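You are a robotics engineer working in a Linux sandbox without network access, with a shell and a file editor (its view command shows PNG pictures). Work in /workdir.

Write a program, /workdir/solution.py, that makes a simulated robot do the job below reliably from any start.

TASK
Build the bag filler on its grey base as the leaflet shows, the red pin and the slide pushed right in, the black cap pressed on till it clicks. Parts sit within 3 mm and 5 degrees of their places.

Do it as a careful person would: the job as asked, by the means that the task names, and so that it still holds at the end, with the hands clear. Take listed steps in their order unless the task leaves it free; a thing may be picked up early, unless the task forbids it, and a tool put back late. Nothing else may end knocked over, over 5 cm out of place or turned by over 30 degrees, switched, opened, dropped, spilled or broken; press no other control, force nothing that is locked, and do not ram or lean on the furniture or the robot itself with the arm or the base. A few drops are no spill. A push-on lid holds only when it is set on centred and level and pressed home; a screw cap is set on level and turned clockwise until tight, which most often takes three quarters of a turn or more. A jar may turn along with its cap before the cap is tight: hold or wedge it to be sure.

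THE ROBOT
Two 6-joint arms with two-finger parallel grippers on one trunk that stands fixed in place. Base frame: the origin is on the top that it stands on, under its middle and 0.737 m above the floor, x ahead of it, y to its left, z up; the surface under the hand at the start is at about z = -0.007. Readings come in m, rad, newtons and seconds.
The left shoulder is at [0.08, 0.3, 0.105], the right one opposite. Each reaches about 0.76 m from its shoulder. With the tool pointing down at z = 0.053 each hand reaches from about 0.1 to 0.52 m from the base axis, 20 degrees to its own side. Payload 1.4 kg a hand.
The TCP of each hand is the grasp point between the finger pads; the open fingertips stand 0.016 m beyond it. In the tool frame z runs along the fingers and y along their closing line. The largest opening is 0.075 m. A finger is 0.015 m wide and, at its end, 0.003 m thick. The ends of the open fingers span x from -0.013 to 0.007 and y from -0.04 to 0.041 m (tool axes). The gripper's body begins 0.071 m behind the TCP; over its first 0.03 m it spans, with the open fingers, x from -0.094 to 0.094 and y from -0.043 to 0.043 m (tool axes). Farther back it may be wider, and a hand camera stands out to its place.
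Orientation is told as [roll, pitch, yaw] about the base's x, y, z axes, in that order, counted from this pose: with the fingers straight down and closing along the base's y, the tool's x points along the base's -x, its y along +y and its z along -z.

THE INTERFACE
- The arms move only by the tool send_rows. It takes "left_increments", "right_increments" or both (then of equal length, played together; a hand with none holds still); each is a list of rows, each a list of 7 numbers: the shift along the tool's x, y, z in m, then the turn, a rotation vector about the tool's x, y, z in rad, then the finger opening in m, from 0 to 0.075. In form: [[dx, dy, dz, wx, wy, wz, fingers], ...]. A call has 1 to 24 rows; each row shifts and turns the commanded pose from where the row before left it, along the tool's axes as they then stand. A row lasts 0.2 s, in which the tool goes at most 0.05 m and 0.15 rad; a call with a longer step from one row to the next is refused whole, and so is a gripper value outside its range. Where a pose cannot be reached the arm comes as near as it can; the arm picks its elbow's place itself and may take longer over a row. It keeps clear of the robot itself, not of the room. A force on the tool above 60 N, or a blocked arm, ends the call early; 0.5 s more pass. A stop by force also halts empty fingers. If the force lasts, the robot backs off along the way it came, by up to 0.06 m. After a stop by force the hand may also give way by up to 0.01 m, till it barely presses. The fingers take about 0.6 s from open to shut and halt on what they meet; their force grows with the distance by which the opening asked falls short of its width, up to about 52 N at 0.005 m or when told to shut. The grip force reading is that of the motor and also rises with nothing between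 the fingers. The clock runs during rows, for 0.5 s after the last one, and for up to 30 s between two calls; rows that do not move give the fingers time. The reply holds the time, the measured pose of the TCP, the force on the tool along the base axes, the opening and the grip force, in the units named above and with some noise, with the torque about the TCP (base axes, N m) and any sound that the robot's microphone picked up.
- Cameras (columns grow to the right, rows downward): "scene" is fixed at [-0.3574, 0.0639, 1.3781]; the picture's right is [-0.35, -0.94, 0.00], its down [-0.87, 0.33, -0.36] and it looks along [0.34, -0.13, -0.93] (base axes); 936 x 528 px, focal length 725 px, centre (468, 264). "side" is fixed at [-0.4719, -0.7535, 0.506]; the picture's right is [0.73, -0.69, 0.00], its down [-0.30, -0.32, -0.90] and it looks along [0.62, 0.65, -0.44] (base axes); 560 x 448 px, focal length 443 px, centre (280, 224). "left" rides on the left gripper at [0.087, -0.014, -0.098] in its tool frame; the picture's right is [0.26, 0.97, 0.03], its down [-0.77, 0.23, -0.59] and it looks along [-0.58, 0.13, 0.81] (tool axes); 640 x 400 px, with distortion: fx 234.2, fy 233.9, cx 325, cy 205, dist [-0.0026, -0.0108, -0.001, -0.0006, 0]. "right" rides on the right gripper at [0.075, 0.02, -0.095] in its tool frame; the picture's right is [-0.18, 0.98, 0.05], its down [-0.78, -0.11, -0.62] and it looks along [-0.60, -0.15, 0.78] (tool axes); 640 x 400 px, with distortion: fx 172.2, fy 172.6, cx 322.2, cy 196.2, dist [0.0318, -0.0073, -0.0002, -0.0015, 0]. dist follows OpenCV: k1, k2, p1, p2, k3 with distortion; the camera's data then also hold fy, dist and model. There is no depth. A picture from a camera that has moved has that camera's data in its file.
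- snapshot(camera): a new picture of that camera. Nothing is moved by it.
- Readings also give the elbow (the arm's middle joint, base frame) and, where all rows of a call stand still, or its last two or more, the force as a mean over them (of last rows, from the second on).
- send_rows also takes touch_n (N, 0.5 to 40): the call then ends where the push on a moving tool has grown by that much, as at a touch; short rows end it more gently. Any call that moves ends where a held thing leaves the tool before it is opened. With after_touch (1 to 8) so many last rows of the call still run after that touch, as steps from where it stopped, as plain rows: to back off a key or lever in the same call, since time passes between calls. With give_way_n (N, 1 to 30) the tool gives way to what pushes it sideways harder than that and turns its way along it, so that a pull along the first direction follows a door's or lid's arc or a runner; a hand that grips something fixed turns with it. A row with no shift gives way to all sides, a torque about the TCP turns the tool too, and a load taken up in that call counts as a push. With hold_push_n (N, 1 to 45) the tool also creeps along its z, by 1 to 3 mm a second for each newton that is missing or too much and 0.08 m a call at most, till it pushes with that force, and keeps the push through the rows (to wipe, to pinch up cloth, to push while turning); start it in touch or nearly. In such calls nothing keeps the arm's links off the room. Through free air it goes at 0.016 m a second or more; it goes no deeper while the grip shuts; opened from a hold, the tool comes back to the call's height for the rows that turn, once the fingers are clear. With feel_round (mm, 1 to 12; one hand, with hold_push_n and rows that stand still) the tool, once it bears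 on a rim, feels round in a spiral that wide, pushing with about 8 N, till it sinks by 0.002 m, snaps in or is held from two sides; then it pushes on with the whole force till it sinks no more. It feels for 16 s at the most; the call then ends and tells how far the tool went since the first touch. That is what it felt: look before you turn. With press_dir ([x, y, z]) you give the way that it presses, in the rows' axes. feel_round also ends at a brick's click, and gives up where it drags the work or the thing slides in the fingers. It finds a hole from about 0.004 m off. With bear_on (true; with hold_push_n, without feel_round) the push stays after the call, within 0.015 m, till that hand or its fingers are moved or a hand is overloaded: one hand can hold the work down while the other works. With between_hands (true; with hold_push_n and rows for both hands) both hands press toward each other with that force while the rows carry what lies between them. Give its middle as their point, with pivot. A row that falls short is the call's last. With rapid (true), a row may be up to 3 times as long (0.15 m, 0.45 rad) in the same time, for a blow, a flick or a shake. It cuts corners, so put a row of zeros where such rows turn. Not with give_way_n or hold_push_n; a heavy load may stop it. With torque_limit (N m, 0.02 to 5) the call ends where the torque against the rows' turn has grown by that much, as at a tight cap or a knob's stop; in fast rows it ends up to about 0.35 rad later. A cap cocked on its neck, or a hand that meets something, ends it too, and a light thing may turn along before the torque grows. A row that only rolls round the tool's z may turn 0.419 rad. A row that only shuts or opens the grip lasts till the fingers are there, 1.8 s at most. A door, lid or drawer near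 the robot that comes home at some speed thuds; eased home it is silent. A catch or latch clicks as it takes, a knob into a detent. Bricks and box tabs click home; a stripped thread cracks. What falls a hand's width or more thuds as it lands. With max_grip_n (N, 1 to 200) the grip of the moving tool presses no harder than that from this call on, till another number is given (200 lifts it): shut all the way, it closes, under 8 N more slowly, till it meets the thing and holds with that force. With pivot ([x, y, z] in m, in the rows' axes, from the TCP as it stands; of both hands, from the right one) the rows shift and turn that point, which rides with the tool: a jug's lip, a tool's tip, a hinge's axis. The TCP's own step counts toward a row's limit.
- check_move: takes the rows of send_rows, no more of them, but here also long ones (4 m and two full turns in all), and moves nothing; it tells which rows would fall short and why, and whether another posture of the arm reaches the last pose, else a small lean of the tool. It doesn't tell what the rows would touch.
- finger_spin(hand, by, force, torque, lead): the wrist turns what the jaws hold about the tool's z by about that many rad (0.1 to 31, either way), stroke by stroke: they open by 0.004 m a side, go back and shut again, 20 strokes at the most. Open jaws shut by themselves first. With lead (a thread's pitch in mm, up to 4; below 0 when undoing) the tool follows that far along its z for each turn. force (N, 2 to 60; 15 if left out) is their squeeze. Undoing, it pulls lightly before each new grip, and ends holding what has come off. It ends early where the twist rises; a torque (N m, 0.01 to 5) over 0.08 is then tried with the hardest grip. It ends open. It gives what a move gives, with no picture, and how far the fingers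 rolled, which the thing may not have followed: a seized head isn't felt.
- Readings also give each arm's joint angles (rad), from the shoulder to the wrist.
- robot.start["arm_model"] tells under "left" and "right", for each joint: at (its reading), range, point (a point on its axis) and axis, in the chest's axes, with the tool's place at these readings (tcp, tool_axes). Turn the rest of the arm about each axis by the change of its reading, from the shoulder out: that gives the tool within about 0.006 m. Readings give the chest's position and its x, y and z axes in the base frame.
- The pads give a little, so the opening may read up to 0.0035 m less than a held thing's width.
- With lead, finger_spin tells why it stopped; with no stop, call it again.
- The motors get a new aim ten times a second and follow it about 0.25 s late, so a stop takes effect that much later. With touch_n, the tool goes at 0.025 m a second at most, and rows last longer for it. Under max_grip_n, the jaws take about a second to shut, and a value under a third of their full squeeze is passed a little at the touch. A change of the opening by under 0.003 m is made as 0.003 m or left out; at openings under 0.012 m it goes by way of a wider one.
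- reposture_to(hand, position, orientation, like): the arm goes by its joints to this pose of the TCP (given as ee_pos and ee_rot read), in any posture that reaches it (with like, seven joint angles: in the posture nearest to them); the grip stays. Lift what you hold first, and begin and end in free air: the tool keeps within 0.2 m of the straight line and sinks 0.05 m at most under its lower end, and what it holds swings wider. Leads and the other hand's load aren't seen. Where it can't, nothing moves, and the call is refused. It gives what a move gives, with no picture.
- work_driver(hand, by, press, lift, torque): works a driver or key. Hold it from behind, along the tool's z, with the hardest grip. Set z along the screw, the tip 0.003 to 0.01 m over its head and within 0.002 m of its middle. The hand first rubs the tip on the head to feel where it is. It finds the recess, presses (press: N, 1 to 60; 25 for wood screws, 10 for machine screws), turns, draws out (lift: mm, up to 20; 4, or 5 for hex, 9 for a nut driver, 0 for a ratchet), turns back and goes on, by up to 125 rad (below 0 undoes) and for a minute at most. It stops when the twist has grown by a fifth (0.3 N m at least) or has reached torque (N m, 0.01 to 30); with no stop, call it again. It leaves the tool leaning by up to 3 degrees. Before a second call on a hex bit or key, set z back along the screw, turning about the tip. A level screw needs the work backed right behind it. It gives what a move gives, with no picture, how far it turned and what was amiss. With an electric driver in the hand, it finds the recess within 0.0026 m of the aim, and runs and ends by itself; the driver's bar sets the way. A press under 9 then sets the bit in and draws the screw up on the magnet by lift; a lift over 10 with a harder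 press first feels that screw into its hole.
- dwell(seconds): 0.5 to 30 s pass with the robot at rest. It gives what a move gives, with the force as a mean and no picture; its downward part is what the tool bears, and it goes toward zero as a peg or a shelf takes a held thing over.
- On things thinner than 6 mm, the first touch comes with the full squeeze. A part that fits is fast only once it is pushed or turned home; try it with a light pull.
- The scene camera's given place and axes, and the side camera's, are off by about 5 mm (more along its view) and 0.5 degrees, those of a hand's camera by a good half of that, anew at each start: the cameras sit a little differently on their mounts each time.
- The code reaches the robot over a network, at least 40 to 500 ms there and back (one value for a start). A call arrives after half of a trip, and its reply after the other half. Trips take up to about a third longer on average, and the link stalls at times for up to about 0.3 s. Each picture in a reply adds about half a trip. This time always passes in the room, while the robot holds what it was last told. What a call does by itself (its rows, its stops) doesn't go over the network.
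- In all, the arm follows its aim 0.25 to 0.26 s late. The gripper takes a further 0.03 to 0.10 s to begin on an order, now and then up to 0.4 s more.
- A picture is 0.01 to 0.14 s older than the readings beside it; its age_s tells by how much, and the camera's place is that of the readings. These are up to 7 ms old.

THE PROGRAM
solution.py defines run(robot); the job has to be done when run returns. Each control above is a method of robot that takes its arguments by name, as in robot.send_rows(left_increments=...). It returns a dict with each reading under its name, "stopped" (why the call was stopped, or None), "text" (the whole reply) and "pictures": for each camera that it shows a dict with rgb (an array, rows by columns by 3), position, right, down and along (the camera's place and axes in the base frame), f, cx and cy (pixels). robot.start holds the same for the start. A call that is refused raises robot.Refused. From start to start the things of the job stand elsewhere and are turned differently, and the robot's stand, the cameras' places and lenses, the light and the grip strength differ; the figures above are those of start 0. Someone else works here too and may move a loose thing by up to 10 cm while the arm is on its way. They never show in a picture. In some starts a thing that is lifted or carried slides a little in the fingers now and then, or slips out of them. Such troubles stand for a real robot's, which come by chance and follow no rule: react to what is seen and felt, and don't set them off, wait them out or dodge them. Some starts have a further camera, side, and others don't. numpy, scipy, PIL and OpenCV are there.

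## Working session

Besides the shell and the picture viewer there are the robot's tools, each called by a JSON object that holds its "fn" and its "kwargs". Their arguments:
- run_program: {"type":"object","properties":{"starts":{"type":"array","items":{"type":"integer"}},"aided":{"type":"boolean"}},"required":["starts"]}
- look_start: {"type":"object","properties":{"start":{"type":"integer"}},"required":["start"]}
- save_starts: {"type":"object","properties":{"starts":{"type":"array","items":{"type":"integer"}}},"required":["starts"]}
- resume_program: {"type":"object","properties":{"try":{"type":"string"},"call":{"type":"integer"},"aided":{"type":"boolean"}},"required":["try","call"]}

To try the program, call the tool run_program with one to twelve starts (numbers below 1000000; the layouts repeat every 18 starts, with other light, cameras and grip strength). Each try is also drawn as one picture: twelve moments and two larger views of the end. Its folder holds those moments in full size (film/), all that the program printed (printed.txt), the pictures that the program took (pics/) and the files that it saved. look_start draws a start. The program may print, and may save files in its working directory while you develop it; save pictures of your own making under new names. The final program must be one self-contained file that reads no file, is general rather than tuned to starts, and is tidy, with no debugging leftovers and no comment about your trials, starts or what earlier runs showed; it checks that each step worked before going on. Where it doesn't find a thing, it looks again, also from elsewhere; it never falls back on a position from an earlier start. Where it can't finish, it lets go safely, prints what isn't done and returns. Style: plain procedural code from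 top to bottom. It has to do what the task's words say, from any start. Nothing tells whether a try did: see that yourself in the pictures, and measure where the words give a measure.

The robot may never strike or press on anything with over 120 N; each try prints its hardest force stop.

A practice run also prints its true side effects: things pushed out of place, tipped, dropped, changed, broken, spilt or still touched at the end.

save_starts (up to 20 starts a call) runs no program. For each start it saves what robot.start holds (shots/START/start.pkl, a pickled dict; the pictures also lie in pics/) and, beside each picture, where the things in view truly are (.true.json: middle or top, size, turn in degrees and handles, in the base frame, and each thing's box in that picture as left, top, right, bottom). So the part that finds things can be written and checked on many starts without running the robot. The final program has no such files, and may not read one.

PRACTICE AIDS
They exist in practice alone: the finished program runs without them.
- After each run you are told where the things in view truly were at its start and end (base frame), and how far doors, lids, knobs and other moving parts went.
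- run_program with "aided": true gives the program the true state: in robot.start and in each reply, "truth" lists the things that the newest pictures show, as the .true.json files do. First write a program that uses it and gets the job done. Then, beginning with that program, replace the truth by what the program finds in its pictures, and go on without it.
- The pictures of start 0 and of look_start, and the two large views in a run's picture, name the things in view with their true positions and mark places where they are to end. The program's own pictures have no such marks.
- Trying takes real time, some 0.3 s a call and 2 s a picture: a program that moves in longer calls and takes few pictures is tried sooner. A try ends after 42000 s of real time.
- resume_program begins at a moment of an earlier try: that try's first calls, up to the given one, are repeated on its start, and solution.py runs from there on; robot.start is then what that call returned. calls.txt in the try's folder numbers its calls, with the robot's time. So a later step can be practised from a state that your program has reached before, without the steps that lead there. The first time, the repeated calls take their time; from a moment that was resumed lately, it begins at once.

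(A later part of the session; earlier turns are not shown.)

```bash
cd /workdir/dev; ls -la; wc -l p*.py
```

```text
total 292
drwxr-xr-x 2 agent agent  4096 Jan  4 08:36 .
drwxr-xr-x 8 agent agent  4096 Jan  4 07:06 ..
-rw-r--r-- 1 agent agent 14401 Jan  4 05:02 ba.pkl
-rw-r--r-- 1 agent agent  5669 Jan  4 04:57 ba.py
-rw-r--r-- 1 agent agent   833 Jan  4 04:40 base0.py
-rw-r--r-- 1 agent agent   983 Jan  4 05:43 build.py
-rw-r--r-- 1 agent agent   635 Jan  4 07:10 calls.py
-rw-r--r-- 1 agent agent   413 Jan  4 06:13 ed.py
-rw-r--r-- 1 agent agent  1940 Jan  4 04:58 err.py
-rw-r--r-- 1 agent agent  1024 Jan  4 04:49 fake0.py
-rw-r--r-- 1 agent agent  1773 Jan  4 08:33 find.txt
-rw-r--r-- 1 agent agent  3193 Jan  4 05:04 fing.py
-rw-r--r-- 1 agent agent  5553 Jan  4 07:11 harness.py
-rw-r--r-- 1 agent agent  1452 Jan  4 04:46 kin0.py
-rw-r--r-- 1 agent agent  5302 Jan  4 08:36 lib.py
-rw-r--r-- 1 agent agent  1843 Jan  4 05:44 m1.py
-rw-r--r-- 1 agent agent  2340 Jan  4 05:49 m2.py
-rw-r--r-- 1 agent agent  3519 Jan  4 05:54 m3.py
-rw-r--r-- 1 agent agent   524 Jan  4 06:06 m4.py
-rw-r--r-- 1 agent agent  1758 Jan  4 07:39 m5.py
-rw-r--r-- 1 agent agent   131 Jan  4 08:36 order.txt
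-rw-r--r-- 1 agent agent   297 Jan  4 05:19 p0_head.py
-rw-r--r-- 1 agent agent 12628 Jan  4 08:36 p10_find.py
-rw-r--r-- 1 agent agent  7235 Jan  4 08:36 p10b_survey.py
-rw-r--r-- 1 agent agent 18963 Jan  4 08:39 p11_steps.py
-rw-r--r-- 1 agent agent  2683 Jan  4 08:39 p12_main.py
-rw-r--r-- 1 agent agent  9771 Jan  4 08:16 p1_solids.py
-rw-r--r-- 1 agent agent  6054 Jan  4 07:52 p2_parts.py
-rw-r--r-- 1 agent agent  2724 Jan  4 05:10 p3_arm.py
-rw-r--r-- 1 agent agent  2408 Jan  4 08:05 p3a_cam.py
-rw-r--r-- 1 agent agent  6986 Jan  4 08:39 p4_world.py
-rw-r--r-- 1 agent agent  8041 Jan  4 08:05 p5_fit.py
-rw-r--r-- 1 agent agent  6500 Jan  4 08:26 p6_room.py
-rw-r--r-- 1 agent agent  8539 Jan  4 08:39 p7_move.py
-rw-r--r-- 1 agent agent  4041 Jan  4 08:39 p8_look.py
-rw-r--r-- 1 agent agent 12514 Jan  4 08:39 p9_grips.py
-rw-r--r-- 1 agent agent  1127 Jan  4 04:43 rect.py
-rw-r--r-- 1 agent agent  3254 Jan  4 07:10 refit.py
-rw-r--r-- 1 agent agent  4067 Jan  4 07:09 shapes_par.py
-rw-r--r-- 1 agent agent  1740 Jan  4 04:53 sheet.py
-rw-r--r-- 1 agent agent   577 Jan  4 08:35 t.py
-rw-r--r-- 1 agent agent  1584 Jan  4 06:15 t_edge.py
-rw-r--r-- 1 agent agent  1111 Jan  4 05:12 t_ekf.py
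-rw-r--r-- 1 agent agent  2505 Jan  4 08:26 t_find.py
-rw-r--r-- 1 agent agent  1283 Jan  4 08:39 t_plan.py
-rw-r--r-- 1 agent agent  1504 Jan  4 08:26 t_why.py
-rw-r--r-- 1 agent agent  2820 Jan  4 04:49 views0.py
-rw-r--r-- 1 agent agent   344 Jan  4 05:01 x.npy
    10 p0_head.py
   198 p10_find.py
   133 p10b_survey.py
   342 p11_steps.py
    56 p12_main.py
   193 p1_solids.py
    82 p2_parts.py
    60 p3_arm.py
    50 p3a_cam.py
   157 p4_world.py
   152 p5_fit.py
   128 p6_room.py
   182 p7_move.py
    79 p8_look.py
   202 p9_grips.py
  2024 total
```

```bash
cd /workdir/dev; cat p11_steps.py p12_main.py
```

```text
# ---------------------------------------------------------------- taking and setting down

PADS = np.array([0, 0, 0.008])


def rest_on(world, name, parent, pose, deviations):
    """Makes the thing ride on the parent, and takes in that it lies in this pose there, within the deviations."""
    attach(world, name, parent)
    learn(world, errors_of(name), between(world["value"][name], pose), deviations)


def squeeze(world, hand, name, grip):
    """Shuts the fingers on the part, which centres it between them. Tells whether they hold it."""
    set_jaws(world, hand, 0.0)
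    if not -4 * MM < world["opening"][hand] - grip["width"] < 3 * MM:
        return False
    attach(world, name, hand)
    world["held width"] = world["opening"][hand]
    doubt(world, name, spread(0.7, 3, 0.7, 4, 1.5, 4), PADS)
    held = world["value"][name]
    grip_now = held @ grip["pose"]
    rows = np.array([np.r_[0, 1, 0, np.cross(PADS - held[:3, 3], (0, 1, 0))], np.eye(6)[3], np.eye(6)[5]])
    learn(world, rows @ errors_of(name), np.array([-apply(grip_now, PADS)[1], -grip_now[2, 1], grip_now[0, 1]]), [0.4 * MM, 0.015, 0.015])
    return True


def see_held(world, views, name):
    """Finds how the part lies between the fingers, where it may have slid. Tells whether the pictures show it."""
    fall = DOWN @ where(world, world["parent"][name])[:3, :3] * [1, 0, 1]
    doubt(world, name, spread(0.7, 0.15, 0.7, 0.4, 2, 0.4), PADS)
    slid = [unsure(world, name, spread(3.5, 0.3, 3.5, 1, 7, 1), far * MM * fall, PADS) for far in (2, 14, 27)]
    return recognise(world, views, [name], slid)


def soundly_held(world, name, plan):
    """Whether both pads still bear on the part."""
    pads = np.array([(0, side * plan["grip"]["width"] / 2, 0.009) for side in FINGER])
    return (abs(world["opening"][plan["hand"]] - plan["grip"]["width"]) < 4 * MM
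            and distance(BODY[name], apply(inv(world["value"][name]), pads)).max() < 3 * MM)


def let_go(world, hand, opening, parent="table"):
    """Eases the arm, opens the hand and draws it back."""
    name = held_by(world, hand)
    send(world, hand, np.array([world["read"][hand]] * 2))
    if name:
        attach(world, name, parent)
        doubt(world, name, spread(1, 1, 1, 1.5, 1.5, 1.5))
    set_jaws(world, hand, opening)
    glide(world, hand, where(world, hand) @ BACK, 0.012, 0.4)


def approach(world, hand, pose, opening):
    """Travels to a little above the pose, so that the arm's sag does no harm. Tells whether it got there."""
    joints = joints_for(hand, pose)
    return reachable(world, hand, joints) and any(travel(world, hand, joints - raised * np.eye(6)[1], opening)
                                                  for raised in (0.04, 0.015))


def pick(world, name, plan):
    """Takes the part as planned and lifts it. Tells whether the hand has it."""
    hand, grip, parent = plan["hand"], plan["grip"], world["parent"][name]
    world["value"][name] = world["value"][name] @ plan["twist"]
    if not approach(world, hand, where(world, name) @ grip["pose"] @ BACK, grip["opening"]):
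        return False
    for back in (0.045, 0.022):
        glide(world, hand, where(world, name) @ grip["pose"] @ shift(0, 0, -back), 4 * MM)
        if not recognise(world, [see(world, hand)], [name], [unsure(world, name, spread(6, 6, 0.5, 0.5, 0.5, 5))]):
            glide(world, hand, where(world, name) @ grip["pose"] @ BACK, 8 * MM)
            return False
    if glide(world, hand, where(world, name) @ grip["pose"], pace=0.3) and squeeze(world, hand, name, grip):
        plan["origin"], start = where(world, name), where(world, hand)
        glide(world, hand, shift(plan["lift"]) @ start, 8 * MM, 0.3)
        if see_held(world, [see(world, hand)], name):
            return True
        glide(world, hand, shift(0.05 * plan["lift"]) @ start, 3 * MM, 0.2)
    let_go(world, hand, grip["opening"], parent)
    return False


def bring(world, name, hand, pose):
    """Carries the part to the pose, and looks on the way whether it has slid. Tells whether it is there."""
    for raised in (0.13, 0):
        joints = joints_for(hand, pose @ inv(world["value"][name])) - raised * np.eye(6)[1]
        if not reachable(world, hand, joints) or not travel(world, hand, joints):
            return False
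        if raised:
            see_held(world, [see(world, hand)], name)
    return True


def set_down(world, name, plan):
    """Puts the held part on the planned spot, or else on another, or back where it came from, and lets go of it."""
    hand, lift = plan["hand"], UP * 0.04
    for spots in (plan["spots"], free_spots(world, name), free_spots(world, name), plan["origin"][None]):
        spot = destination(world, name, plan, spots, lift) if len(spots) else None
        if spot is not None and bring(world, name, hand, shift(0.7 * lift) @ spot):
            see_held(world, [see(world, hand)], name)
            tool = spot @ inv(world["value"][name])
            steady(world, hand, shift(0, 0, 0.01) @ tool)
            exert(world, hand, [shift(0, 0, z * MM) @ tool for z in np.linspace(9, -4, 8)], sag(world, hand), shake=FADING / 2)
            break
    let_go(world, hand, plan["grip"]["opening"])


# ---------------------------------------------------------------- putting a part in its place

def mouth_of(world, name, plan):
    """The pose of the part's leading end as it begins to enter, and how deep it goes in from there while it is held."""
    part, goal, way = PARTS[name], goal_of(world, name), way_out(world, name)
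    entry = goal @ plan["short"]
    depth = part["depth"] - (entry - goal)[:3, 3] @ way
    return shift(way * depth) @ entry @ shift(part["tip"]), depth


def tool_for(world, name, plan, height):
    """The tool pose that holds the part's leading end so far out from the mouth of its place."""
    return shift(way_out(world, name) * height) @ mouth_of(world, name, plan)[0] @ inv(world["value"][name] @ shift(PARTS[name]["tip"]))


def height_over(world, name, plan):
    """How far the part's leading end is out from the mouth of its place."""
    return (apply(where(world, name), PARTS[name]["tip"]) - mouth_of(world, name, plan)[0][:3, 3]) @ way_out(world, name)


def sight(world, name, plan):
    """Looks at the held part and at its place with both hands' cameras. Tells whether both are where they should be."""
    hand = plan["hand"]
    glide(world, hand, tool_for(world, name, plan, 0.7 * HOVER), 3 * MM)
    views = [see(world, hand)]
    seen = see_work(world, views[0])
    mouth, depth = mouth_of(world, name, plan)
    points = mouth[:3, 3] + np.outer([-0.005, 0.015], way_out(world, name))
    across = unit(np.cross((where(world, hand + " camera") - mouth)[:3, 3], UP))
    seated = tool_for(world, name, plan, -depth)
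    avoid = (gripper(seated, 0.075) + gripper(seated @ BACK, 0.075) + [(BODY[name], goal_of(world, name))]
             + [(CAMERA, pose @ world["mount"][hand]) for pose in (seated, seated @ BACK)])
    view = look_at(world, [OTHER[hand]], points, [across + 0.4 * UP, -across + 0.4 * UP], 0.15, avoid)
    if view and see_work(world, view):
        views.insert(0, view)
    elif not seen:
        locate(world, "base")
        return False
    return (see_held(world, views, name) and soundly_held(world, name, plan)
            and missed_by(world, hand, tool_for(world, name, plan, 0.7 * HOVER)) < 0.03)


def insert(world, name, plan, attempt):
    """Enters one edge of the leaning part, draws it against the wall, rights it and works it in. Tells whether it is."""
    hand, part, way = plan["hand"], PARTS[name], way_out(world, name)
    mouth, depth = mouth_of(world, name, plan)
    grip = world["value"][name] @ shift(part["tip"])
    sides = part["sides"] @ where(world, "base")[:3, :3].T * np.sign(part["reach"])
    toward = sides[np.argsort(sides @ (mouth[:3, 3] - shoulder(hand)))[attempt % len(sides)]]
    axis, offset = np.cross(way, toward) * np.sign(part["reach"]) * part["lean"], part["lean"] * 0.033

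    def poses(start, end, count):
        """From one to another height, shift toward the wall and share of the lean."""
        return [nudged(mouth, np.r_[way * up + toward * aside, axis * lean]) @ inv(grip)
                for up, aside, lean in np.linspace(start, end, count)]

    above = abs(part["reach"]) * part["lean"] + 4 * MM
    if not steady(world, hand, poses((above, -offset, 1), (0, 0, 0), 1)[0]):
        log(" unsteady", off_goal(world, name))
        return False
    ahead = sag(world, hand)
    log(" hover", off_goal(world, name))
    down, drag, point, rising = -2.5 * way, 0.6 * toward, grip[:3, 3], np.linspace(0, 1, 8)[:, None]
    exert(world, hand, poses((above, -offset, 1), (-4 * MM, -offset, 1), 10), ahead, shake=0.8)
    log(" touch", off_goal(world, name))
    if part["lean"]:
        level = height_over(world, name, plan)
        exert(world, hand, poses((level - 2 * MM, -offset, 1), (level - MM, MM, 1), 8), ahead, (0.6 * down + drag) * rising, point, 0.8)
        log(" drag ", off_goal(world, name))
        level = height_over(world, name, plan)
        exert(world, hand, poses((level - MM, MM, 1), (level - 2 * MM, 0.5 * MM, -0.15), 12), ahead, 0.8 * down + drag, point, 0.8)
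        log(" erect", off_goal(world, name))
    for force in (0.4, 1, 2, 4):
        level = height_over(world, name, plan)
        end = max(level - 0.03 if level < -3 * MM else level - 6 * MM, -depth - MM)
        exert(world, hand, poses((level - MM, 0, 0), (end, 0, 0), 12), ahead, force * down, point, 0.8)
        log(" push ", off_goal(world, name), world["reply"][hand + "_wrist_force"])
        sunk = level - height_over(world, name, plan)
        if level - sunk < 1 * MM - depth or (sunk < 1 * MM and level > -3 * MM):
            break
    exert(world, hand, [where(world, hand)] * 6, ahead, 0.4 * down, point, FADING[2:] / 2)
    log(" relax", off_goal(world, name))
    return height_over(world, name, plan) + depth < min(5 * MM, 0.6 * depth)


def deliver(world, name, plan):
    """Puts the held part in its place and lets go of it; where this grip won't do, it is set down instead."""
    hand = plan["hand"]
    for attempt in range(0 if len(plan["spots"]) else 5):
        entry = destination(world, name, plan, *entries(world, name))
        if entry is None or not soundly_held(world, name, plan):
            log("grip won't do", entry is None)
            break
        plan["short"] = inv(goal_of(world, name)) @ entry
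        hover = tool_for(world, name, plan, HOVER)
        if missed_by(world, hand, hover) > 0.025 and not bring(world, name, hand, hover @ world["value"][name]):
            log("not brought")
            break
        if sight(world, name, plan):
            if insert(world, name, plan, attempt):
                return let_go(world, hand, plan["grip"]["opening"], PARTS[name]["parent"])
            out = way_out(world, name) * (HOVER - height_over(world, name, plan))
            glide(world, hand, shift(out) @ where(world, hand), 6 * MM, 0.2)
    log("set down")
    set_down(world, name, plan)


# ---------------------------------------------------------------- checking a part and pushing it home

def misfit(world, name):
    """How far the part is out of its place, in shares of what may pass."""
    part, pose, goal, middle = PARTS[name], where(world, name), goal_of(world, name), BODY[name]["middle"]
    offsets = inv(goal @ part["turns"]) @ pose
    offset = offsets[np.trace(offsets, axis1=1, axis2=2).argmax()]
    angles = between(np.eye(4), offset)[3:5 if len(part["turns"]) > 4 else 6]
    return max(np.abs((apply(offset, middle) - middle) / MM / (2.6, 2.6, 2.0)).max(), np.linalg.norm(angles) / np.radians(4))


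def inspect(world, name, views, slack):
    """Finds how the part lies at its place. Tells whether the pictures show it there."""
    views = [view for view in views if view and see_work(world, view)]
    raised = where(world, PARTS[name]["parent"])[:3, :3].T @ way_out(world, name) * PARTS[name]["depth"] / 2
    return bool(views) and recognise(world, views, [name], [unsure(world, name, slack), unsure(world, name, 2 * slack, raised)])


def side_view(world, name, hands):
    """A picture of the part from across the way that it is pushed in."""
    sides = (where(world, "base") @ about_z(2 if name in ("pin", "slide") else 8))[:, :3, 0] + 0.6 * UP
    button = apply(where(world, name), PARTS[name]["button"] + np.outer([0, 0.008], PARTS[name]["push"]))
    return look_at(world, hands, button if PARTS[name]["force"] else outline_of(world, name), sides, 0.13 + BODY[name]["radius"] / 2)


def press_options(world, hand, name, wrists):
    """For each set of wrist angles: the cost of pushing with them, the fingers' touching point, and the joint angles at
    the end and at the start of the push."""
    part = PARTS[name]
    start, end = apply(where(world, name), part["button"]), apply(goal_of(world, name), part["button"])
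    direction = goal_of(world, name)[:3, :3] @ part["push"]
    swing = np.arctan2(*(end - shoulder(hand))[1::-1])
    axes = tool_pose(hand, np.c_[np.tile([swing, 0, 0], (len(wrists), 1)), wrists])[:, :3, :3]
    inward = direction @ axes
    tips = (np.tanh(inward * [5, 5, 0]) * [6, 2.5, 0] + [0, 0, 16]) * MM
    joints = joints_for(hand, np.array([pose_of(axes, point - (axes @ tips[..., None])[..., 0])
                                        for point in (end, start - 0.02 * direction)]))
    leads = torques_for(hand, np.nan_to_num(joints[0]), tips, part["force"] * direction) / STIFFNESS
    spare = joint_room(np.array([joints[0], joints[1], joints[0] + leads]) - joint_error(world, hand)).min(0)
    costs = (2 * (1 - inward[:, 2]) + 6 * np.abs(leads[:, 3:]).sum(1) + 8 * np.abs(leads[:, :3]).sum(1)
             + 3 * np.maximum(0.25 - spare, 0) + ((joints[0] / [4, 3, 9, 9, 2.5, 3.5]) ** 2).sum(1))
    return np.where((spare > 0.04) & (inward[:, 2] > 0.3), costs, np.inf), tips, joints


def plan_press(world, hand, name):
    """The cost of the best way for the shut fingertips to push the part home, the tool's axes and the touching point."""
    carried, result = hand_balls(world, hand, 0.0), (np.inf, None, None)
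    wrists = world["dice"].uniform([0.1, -1.3, -1.8], [2.4, 1.3, 1.8], (6000, 3))
    for width in (0.12, 0.04, 0):
        costs, tips, joints = press_options(world, hand, name, wrists)
        best = np.argsort(costs)[:min(900, np.isfinite(costs).sum())]
        if not len(best):
            break
        tools = tool_pose(hand, joints[0, best])
        free = np.minimum(*[room(hand, stage[best], carried, surroundings(world, [name])) for stage in joints])
        beside = gaps([(BODY[name], goal_of(world, name))], apply(tools, carried[carried[:, 2] < 0.005, :3]), 0.0)
        costs = np.where(np.minimum(free, beside) > 2 * MM, costs[best] + 2 * np.maximum(1 - free / 0.012, 0) ** 2, np.inf)
        if costs.min() < result[0]:
            result = costs.min(), tools[costs.argmin(), :3, :3], tips[best[costs.argmin()]]
        wrists = wrists[best[costs.argmin()]] + world["dice"].normal(0, width, (500, 3)) * [1, 1, 2]
    return result


def press(world, name, force):
    """Pushes the part home with the shut fingertips, harder and harder, until it clicks or the force is reached."""
    part, clicks = PARTS[name], world["clicks"]
    (cost, axes, tip), hand = min([(plan_press(world, hand, name), hand) for hand in HANDS], key=lambda pair: pair[0][0])
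    direction = goal_of(world, name)[:3, :3] @ part["push"]

    def touching(pose, gap):
        return pose_of(axes, apply(pose, part["button"]) - axes @ tip - gap * direction)

    if not (np.isfinite(cost) and park(world, OTHER[hand]) and approach(world, hand, touching(where(world, name), 0.02), 0.0)):
        log("no press", cost)
        return
    glide(world, hand, shift(0, 0, 4 * MM) @ touching(where(world, name), 0.015), 4 * MM)
    view = see(world, hand)
    see_work(world, view)
    recognise(world, [view], [name])
    start, end = touching(where(world, name), 0.005), touching(goal_of(world, name), 0)
    if missed_by(world, hand, start) > 0.03 or not steady(world, hand, start):
        log("press unsteady")
        return
    ahead, before = sag(world, hand), 0
    log(" press", hand, cost, direction @ axes, between(end, where(world, hand)) * U)
    amiss = exert(world, hand, nudged(start, np.linspace(0, 1, 12)[:, None] * between(start, end)), ahead, shake=0.8)
    while before < force and not amiss and world["clicks"] == clicks:
        log("   ", before, between(end, where(world, hand)) * U, world["reply"][hand + "_wrist_force"])
        forces = np.linspace(before, min(before + (8 if before < 30 else 4), force), 6)
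        amiss, before = exert(world, hand, [end] * 6, ahead, np.outer(forces, direction), tip, 0.5), forces[-1]
    log("   ", before, between(end, where(world, hand)) * U, world["reply"][hand + "_wrist_force"])
    if not amiss:
        exert(world, hand, [end] * 6, ahead, np.outer(np.linspace(before, 0, 6), direction), tip)
    glide(world, hand, shift(0, 0, 5 * MM) @ touching(goal_of(world, name), 0.025), 8 * MM)
    along = np.abs(part["pose"][:3, :3] @ part["push"])
    believe(world, name, part["parent"], part["pose"], spread(*(0.7 + 2 * along), 1, 1, 1))
    doubt(world, "base", spread(1, 1, 0, 0, 0, 0.7))


def push_home(world, name):
    """Presses the part until it clicks, if it is the cap, or else is seen to be right in. Tells whether it is."""
    part, clicks = PARTS[name], world["clicks"]
    along = np.abs(part["pose"][:3, :3] @ part["push"])
    for attempt in range(4):
        tips = [apply(pose, part["tip"]) for pose in (where(world, name), goal_of(world, name))]
        if np.linalg.norm(np.cross(tips[0] - tips[1], goal_of(world, name)[:3, :3] @ part["push"])) > 6 * MM:
            break
        press(world, name, part["force"] + 1.5 * attempt)
        seen = inspect(world, name, [side_view(world, name, HANDS)], spread(*(0.5 + 4 * along), 1, 1, 1))
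        log("pressed", off_goal(world, name), misfit(world, name))
        if world["clicks"] > clicks if name == "cap" else seen and misfit(world, name) < 0.7 + 0.15 * attempt:
            return True
    return False


def seat(world, name, leeway):
    """Checks the part that lies at its place, and pushes it home where it has to be. Tells whether it sits right."""
    slack, pushed = spread(4, 4, 4, 6, 6, 6), PARTS[name]["force"] > 0
    doubt(world, "base", spread(0.7, 0.7, 0, 0, 0, 0.3))
    seen = inspect(world, name, [see(world, hand) for hand in HANDS], slack)
    for hand in HANDS:
        log("let go", seen, off_goal(world, name), misfit(world, name))
        if not seen or (misfit(world, name) > 1 and not pushed):
            doubt(world, name, slack / 4)
            seen |= inspect(world, name, [side_view(world, name, [hand])], slack)
    if not seen:
        forget(world, name)
    return seen and (push_home(world, name) if pushed else misfit(world, name) < leeway)


# ---------------------------------------------------------------- the job

def move_on(world, name, attempt):
    """Takes the part once, and puts it in its place or on a spot for a better grip."""
    plan = plan_carry(world, name, 0.5 * max(attempt - 1, 0))
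    log(name, plan and (plan["hand"], "cost", plan["cost"], "spots", len(plan["spots"]), inv(plan["grip"]["pose"])[:3, 3] * 1e3, plan["grip"]["pose"][:3, 2], plan["grip"]["pose"][:3, 1]))
    if plan and park(world, OTHER[plan["hand"]], [name]) and pick(world, name, plan):
        deliver(world, name, plan)


def build_in(world, name):
    """Works at the part until it sits in its place. Tells whether it does."""
    part = PARTS[name]
    for attempt in range(9):
        try:
            if world["parent"][name] == "table":
                check_table(world)
                if not known(world, "base") or not locate(world, name):
                    return False
                if name == "column" and not find_hole(world):
                    continue
            move_on(world, name, attempt)
        except RuntimeError as trouble:
            print(trouble)
            log(trouble)
            if np.linalg.norm((where(world, name) - goal_of(world, name))[:2, 3]) < 0.02 + part["depth"] * (name == "pin"):
                believe(world, name, part["parent"], part["pose"], spread(2, 2, 2, 3, 3, 3))
                world["doubtful"].discard(name)
        if world["parent"][name] != "table" and seat(world, name, 1 + 0.15 * attempt):
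            rest_on(world, name, part["parent"], part["pose"], spread(1, 1, 0.5, 0.7, 0.7, 1))
            world["built"].append(name)
            return True
    return False


def still_home(world, name):
    """Looks whether a pushed part has crept out, and pushes it in again if so. Tells whether it is in."""
    slack = spread(*(3 * np.abs(PARTS[name]["pose"][:3, :3] @ PARTS[name]["push"])), 0, 0, 0)
    doubt(world, name, slack / 3)
    inspect(world, name, [side_view(world, name, HANDS)], slack)
    log("still", name, off_goal(world, name), misfit(world, name))
    return misfit(world, name) < 1 or push_home(world, name)


def run(robot):
    world = new_world(robot)
    for name in survey(world):
        print(f"the {name} was not found at first")
    for name in PARTS:
        if not known(world, "base") or not build_in(world, name):
            break
    undone = [name for name in PARTS if name not in world["built"]]
    undone += [name for name in ("pin", "slide") if not undone and not still_home(world, name)]
    for hand in HANDS:
        park(world, hand)
    print("not in place: " + ", ".join(undone) if undone else "the bag filler is built")
```

```bash
cd /workdir/dev; cat harness.py build.py m5.py; cat t_plan.py
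```

```text
# ======================================================== DEV HARNESS
import pickle as _pk, time as _time, base64 as _b64, zlib as _zl, sys as _sys
np.set_printoptions(linewidth=220, formatter={'float': lambda x: f'{x:.1f}'})
U = np.array([1e3] * 3 + [57.3] * 3)
TRUE={'base':'filler base','dish':'spill dish','column':'filler column','pin':'red locking pin','head':'filler head','cap':'column cap','spout':'bag spout','slide':'portion slide','cover':'slide cover','hopper':'cracker hopper','lid':'hopper lid','board':'filler parts board','leaflet':'filler leaflet'}
DEV = {"calls": 0, "log": [], "fits": [], "pics": 0, "truth": {}, "file": None, "t0": _time.time()}
def log(*a):
    if DEV["file"] is None: DEV["file"] = open("log.txt", "w")
    print(f'[{DEV["calls"]}]', *a, file=DEV["file"], flush=True)
class Logged:
    def __init__(s, robot): s.robot, s.start, s.Refused = robot, robot.start, robot.Refused
    def __getattr__(s, name):
        def call(**kw):
            r = getattr(s.robot, name)(**kw); DEV["calls"] += 1
            if name == "snapshot": DEV["pics"] += 1
            if r.get("truth"):
                ts = r["truth"]["things"] if isinstance(r["truth"], dict) else r["truth"]
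                if name == "snapshot": DEV["truth"] = {n: t for t in ts for n, k in TRUE.items() if k == t["name"]}
            extra = [l for l in r["text"].split("\n") if l.strip() and "joints allow" not in l and not l.startswith(("left_", "right_", "clock", "chest", "stops so far"))] if name != "snapshot" else []
            if extra and not DEV.get("quiet"): log("   ", name, {k: v for k, v in kw.items() if "increments" not in k}, " | ".join(extra)[:400])
            DEV["log"].append((DEV["calls"], name, kw, {k: v for k, v in r.items() if k != "pictures"}))
            return r
        return call
def bare(world): return {k: v for k, v in world.items() if k != "robot"}
def checkpoint(world, label):
    _pk.dump(bare(world), open(f'cp_{DEV["calls"]:04d}_{label}.pkl', "wb")); log("== checkpoint", label, f'{_time.time() - DEV["t0"]:.0f}s')
def restored(robot):
    world = _pk.loads(_zl.decompress(_b64.b64decode(RESUME[1]))); world["robot"] = robot; DEV["calls"] = RESUME[0]; return world
def true_pose(n, t):
    R = turn(2, np.radians(t['yaw']))
    if n == 'pin': R = R @ turn(0, -np.pi / 2)
    return shift(t['centre']) @ R @ shift(-BODY[n]['middle'])
def off_truth(world, n):
    t = DEV["truth"].get(n)
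    if t is None or n not in world["value"]: return ""
    p = where(world, n); yaw = np.degrees(np.arctan2(p[1, 0], p[0, 0]))
    return f'err {(apply(p, BODY[n]["middle"]) - t["centre"]) * 1e3} yaw {(yaw - t["yaw"] + 45) % 90 - 45:.1f} tilt {np.degrees(np.arccos(np.clip(p[2, 2], -1, 1))):.1f}/{t["tilt"]}'
_see, _fit = see, fit
def see(world, camera):
    view = _see(world, camera); view["id"] = DEV["calls"]
    if not DEV.get("nopics"):
        _pk.dump({**view, "rgb": view["rgb"].astype("u1"), "tone": None}, open(f'view_{view["id"]:04d}.pkl', "wb"))
    return view
_rec = recognise
def small(w): return {k: (dict(w[k]) if isinstance(w[k], dict) else w[k].astype("f4") if k == "cov" else w[k]) for k in ("value", "parent", "read", "opening", "mount", "cov")}
def fit(world, view, shapes):
    match, fitted = _fit(world, view, shapes); DEV.setdefault("m", []).append(match); return match, fitted
def recognise(world, views, names, others=(), **kw):
    before = small(world); was = where(world, names[0]); DEV["m"] = []; ok = _rec(world, views, names, others, **kw)
    if not DEV.get("mute"):
        with open("fits.pkl", "ab") as f:
            for v in views: _pk.dump((v.get("id"), names, max(DEV["m"]), before, {k: v for k, v in small(world).items() if k != "cov"}, DEV["truth"]), f)
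        ms = " ".join("/".join(f"{m * 100:.0f}" for m in DEV["m"][i:i + len(views)]) for i in range(0, len(DEV["m"]), len(views)))
        if not (DEV.get("brief") and ok and names[0] == "base"): log(" see", ",".join(v["camera"][0] + str(v.get("id")) for v in views), names[0] + "+" * (len(names) - 1), ms, "moved" if ok else "NOT SEEN", between(was, where(world, names[0])) * U, off_truth(world, names[0]))
    return ok
def finish():
    _pk.dump(DEV["log"], open("log.pkl", "wb")); log("end", f'{_time.time() - DEV["t0"]:.0f}s', DEV["pics"], "pics")
def from_truth(world):
    ts = world["robot"].start["truth"]; ts = ts["things"] if isinstance(ts, dict) else ts
    T = {n: t for t in ts for n, k in TRUE.items() if k == t["name"]}; T = {**KNOWN, **T}
    z = T["base"]["foot_top_z"][0]; d = spread(5, 5, .3, .2, .2, 2)
    for n, t in T.items():
        p = shift(0, 0, -z) @ true_pose(n, t)
        if n in ("board", "leaflet") or abs(p[2, 3]) < 0.002: p[2, 3] = 0
        believe(world, n, "table", nudged(p, world["dice"].normal(0, 1, 6) * spread(3, 3, 0, 0, 0, 1)), d)
def state(w,h,label,ref=None):
    r=w['reply']; log(label,'pos',between(ref,w['read'][h])*U if ref is not None else '', 'lead',np.degrees(lead(w,h)),'F',np.array(r.get(h+'_mean force',r[h+'_wrist_force'])))
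def off_goal(w,n):
    g=goal_of(w,n); b=where(w,'base')[:3,:3]; d=between(g,where(w,n)); return np.r_[d[:3]@b,d[3:]@b]*U
def calibrate(w):
    for h in HANDS: fit_fingers(w,{**view_of(w['robot'].start['pictures'][h]),'camera':h+' camera'},h)
    for h in HANDS: park(w,h)
    for h in HANDS:
        for side in ((0,HANDS[h],1.5),(-1,0,0.8),(0,0,1)):
            v=look_at(w,[h],outline_of(w,'base'),[side],0.24); recognise(w,[v],['base'])
        log(h,np.degrees(w['value'][h+' error']),w['value']['table'][2,3]*1e3)
        park(w,h)
"""build.py MAIN [start=N] [resume=path] -> /workdir/solution.py ; MAIN 'final' gives the clean file"""
import sys,pickle,zlib,base64,json,glob,re
os_=dict(a.split('=') for a in sys.argv[2:]); D='/workdir/dev/'
src=''.join(open(D+f+'.py').read() for f in open(D+'order.txt').read().split()).rstrip()+'\n'
if sys.argv[1]!='final':
    src+='\n'+open(D+'harness.py').read()
    K={}
    if 'start' in os_:
        sys.path.insert(0,D); import lib
        for k in lib.STARTS:
            if k%18==int(os_['start'])%18: K={**lib.truth(k),**K}
        K.update(lib.truth(int(os_['start'])))
    src+=f'KNOWN={K!r}\n'
    if 'resume' in os_:
        f=glob.glob(os_['resume'])[0]; n=int(re.search(r'cp_(\d+)',f).group(1)); print('resume call',n,f)
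        src+=f"RESUME=({n},{base64.b64encode(zlib.compress(open(f,'rb').read()))!r})\n"
    else: src+='RESUME=None\n'
    src+=open(D+sys.argv[1]+'.py').read()
compile(src,'solution.py','exec'); open('/workdir/solution.py','w').write(src)
def run(robot):
    robot = Logged(robot); DEV['nopics']=1
    try:
        w = new_world(robot); V=[]; RAW=[]; TT={}
        def snap(c):
            v=see(w,c); RAW.append(v); V.append({**v,'rgb':cv2.imencode('.png',v['rgb'].astype('u1'))[1],'tone':None}); TT.update(DEV['truth'])
        snap('scene')
        for h in HANDS: log(rise(w,h))
        for sw in ((0,0),(-0.75,-0.65),(-1.5,-1.3),(0.7,0.75),(1.35,1.5)):
            if sw[0]==0.7:
                L=true_pose('leaflet',TT['leaflet']) if 'leaflet' in TT else shift(np.array(TT['base']['centre'])*[1,1,0]+[.3,0,0])@turn(2,-1.65)
                believe(w,'leaflet','table',L,spread(1,1,1,1,1,1))
            for h,s in zip(HANDS,sw):
                if room(h,np.array([LOOKOUT+[s,0,0,0,0,0]]),carried_by(w,h,.075),surroundings(w))[0]>.025 and travel(w,h,LOOKOUT+[s,0,0,0,0,0]): snap(h)
                else: log('no',h,s)
            snap('scene')
        st={k:v for k,v in robot.start.items() if k!='truth'}
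        _pk.dump((st,V,TT),open('survey.pkl','wb'))
        KNOWN.update(TT); from_truth(w); DEV['nopics']=0
        if TT['column']['tilt']>45: forget(w,'column')
        for h in HANDS: fit_fingers(w,{**view_of(robot.start['pictures'][h]),'camera':h+' camera'},h)
        for v in RAW:
            if v['camera'][0]!='s': recognise(w,[v],['base'])
        park(w,'right')
        if 'column' in w['value']:
          for up in (0.6,1.2):
            C=where(w,'column'); sides=[C[:3,:3]@[x,y,up] for x in (-1,1) for y in (-1,1)]
            v=look_at(w,['left'],apply(C,[(0,0,.022),(0,0,.06)]),sides,0.15)
            if v: recognise(w,[v],['column'],[unsure(w,'column',spread(8,8,1,1,1,5))])
    except Exception:
        import traceback; log(traceback.format_exc())
    finish()
from lib import *
def one(s):
    w=true_world(s); out=[]; t0=time.time()
    for n in PARTS:
        txt=''
        for k in range(3):
            p=plan_carry(w,n)
            if p is None: txt+='NONE'; break
            z=p['grip']['pose'][:3,2]
            txt+=f"{p['hand'][0]}{np.degrees(np.arccos(abs(z[2]))):.0f}"+(f":{p['cost']:.1f}" if not len(p['spots']) else '>')
            if not len(p['spots']): break
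            w['value'][n]=inv(where(w,'table'))@p['spots'][0]
        if p and PARTS[n]['force']:
            believe(w,n,p['hand'],inv(p['grip']['pose']),spread(1,1,1,1,1,1)); e=destination(w,n,p,*entries(w,n)); sh=inv(goal_of(w,n))@e
            believe(w,n,PARTS[n]['parent'],PARTS[n]['pose']@sh,spread(1,1,1,1,1,1)); c,ax,_=min([plan_press(w,h,n) for h in HANDS],key=lambda r:r[0])
            txt+=f" s{np.linalg.norm(sh[:3,3])*1e3:.0f}"*(n=='pin')+f" p{c:.1f}"+(f"/{np.degrees(np.arccos(-ax[2,2])):.0f}" if n=='cap' else '')
        believe(w,n,PARTS[n]['parent'],PARTS[n]['pose'],spread(1,1,1,1,1,1)); w['built'].append(n); out.append(txt)
    return f'{s%18:2d} '+' | '.join(out)+f' {time.time()-t0:.0f}s'
from multiprocessing import Pool
print(*PARTS)
with Pool(2) as p:
    for l in p.imap(one,list(map(int,sys.argv[1:])) or LAYOUTS): print(l,flush=True)
```

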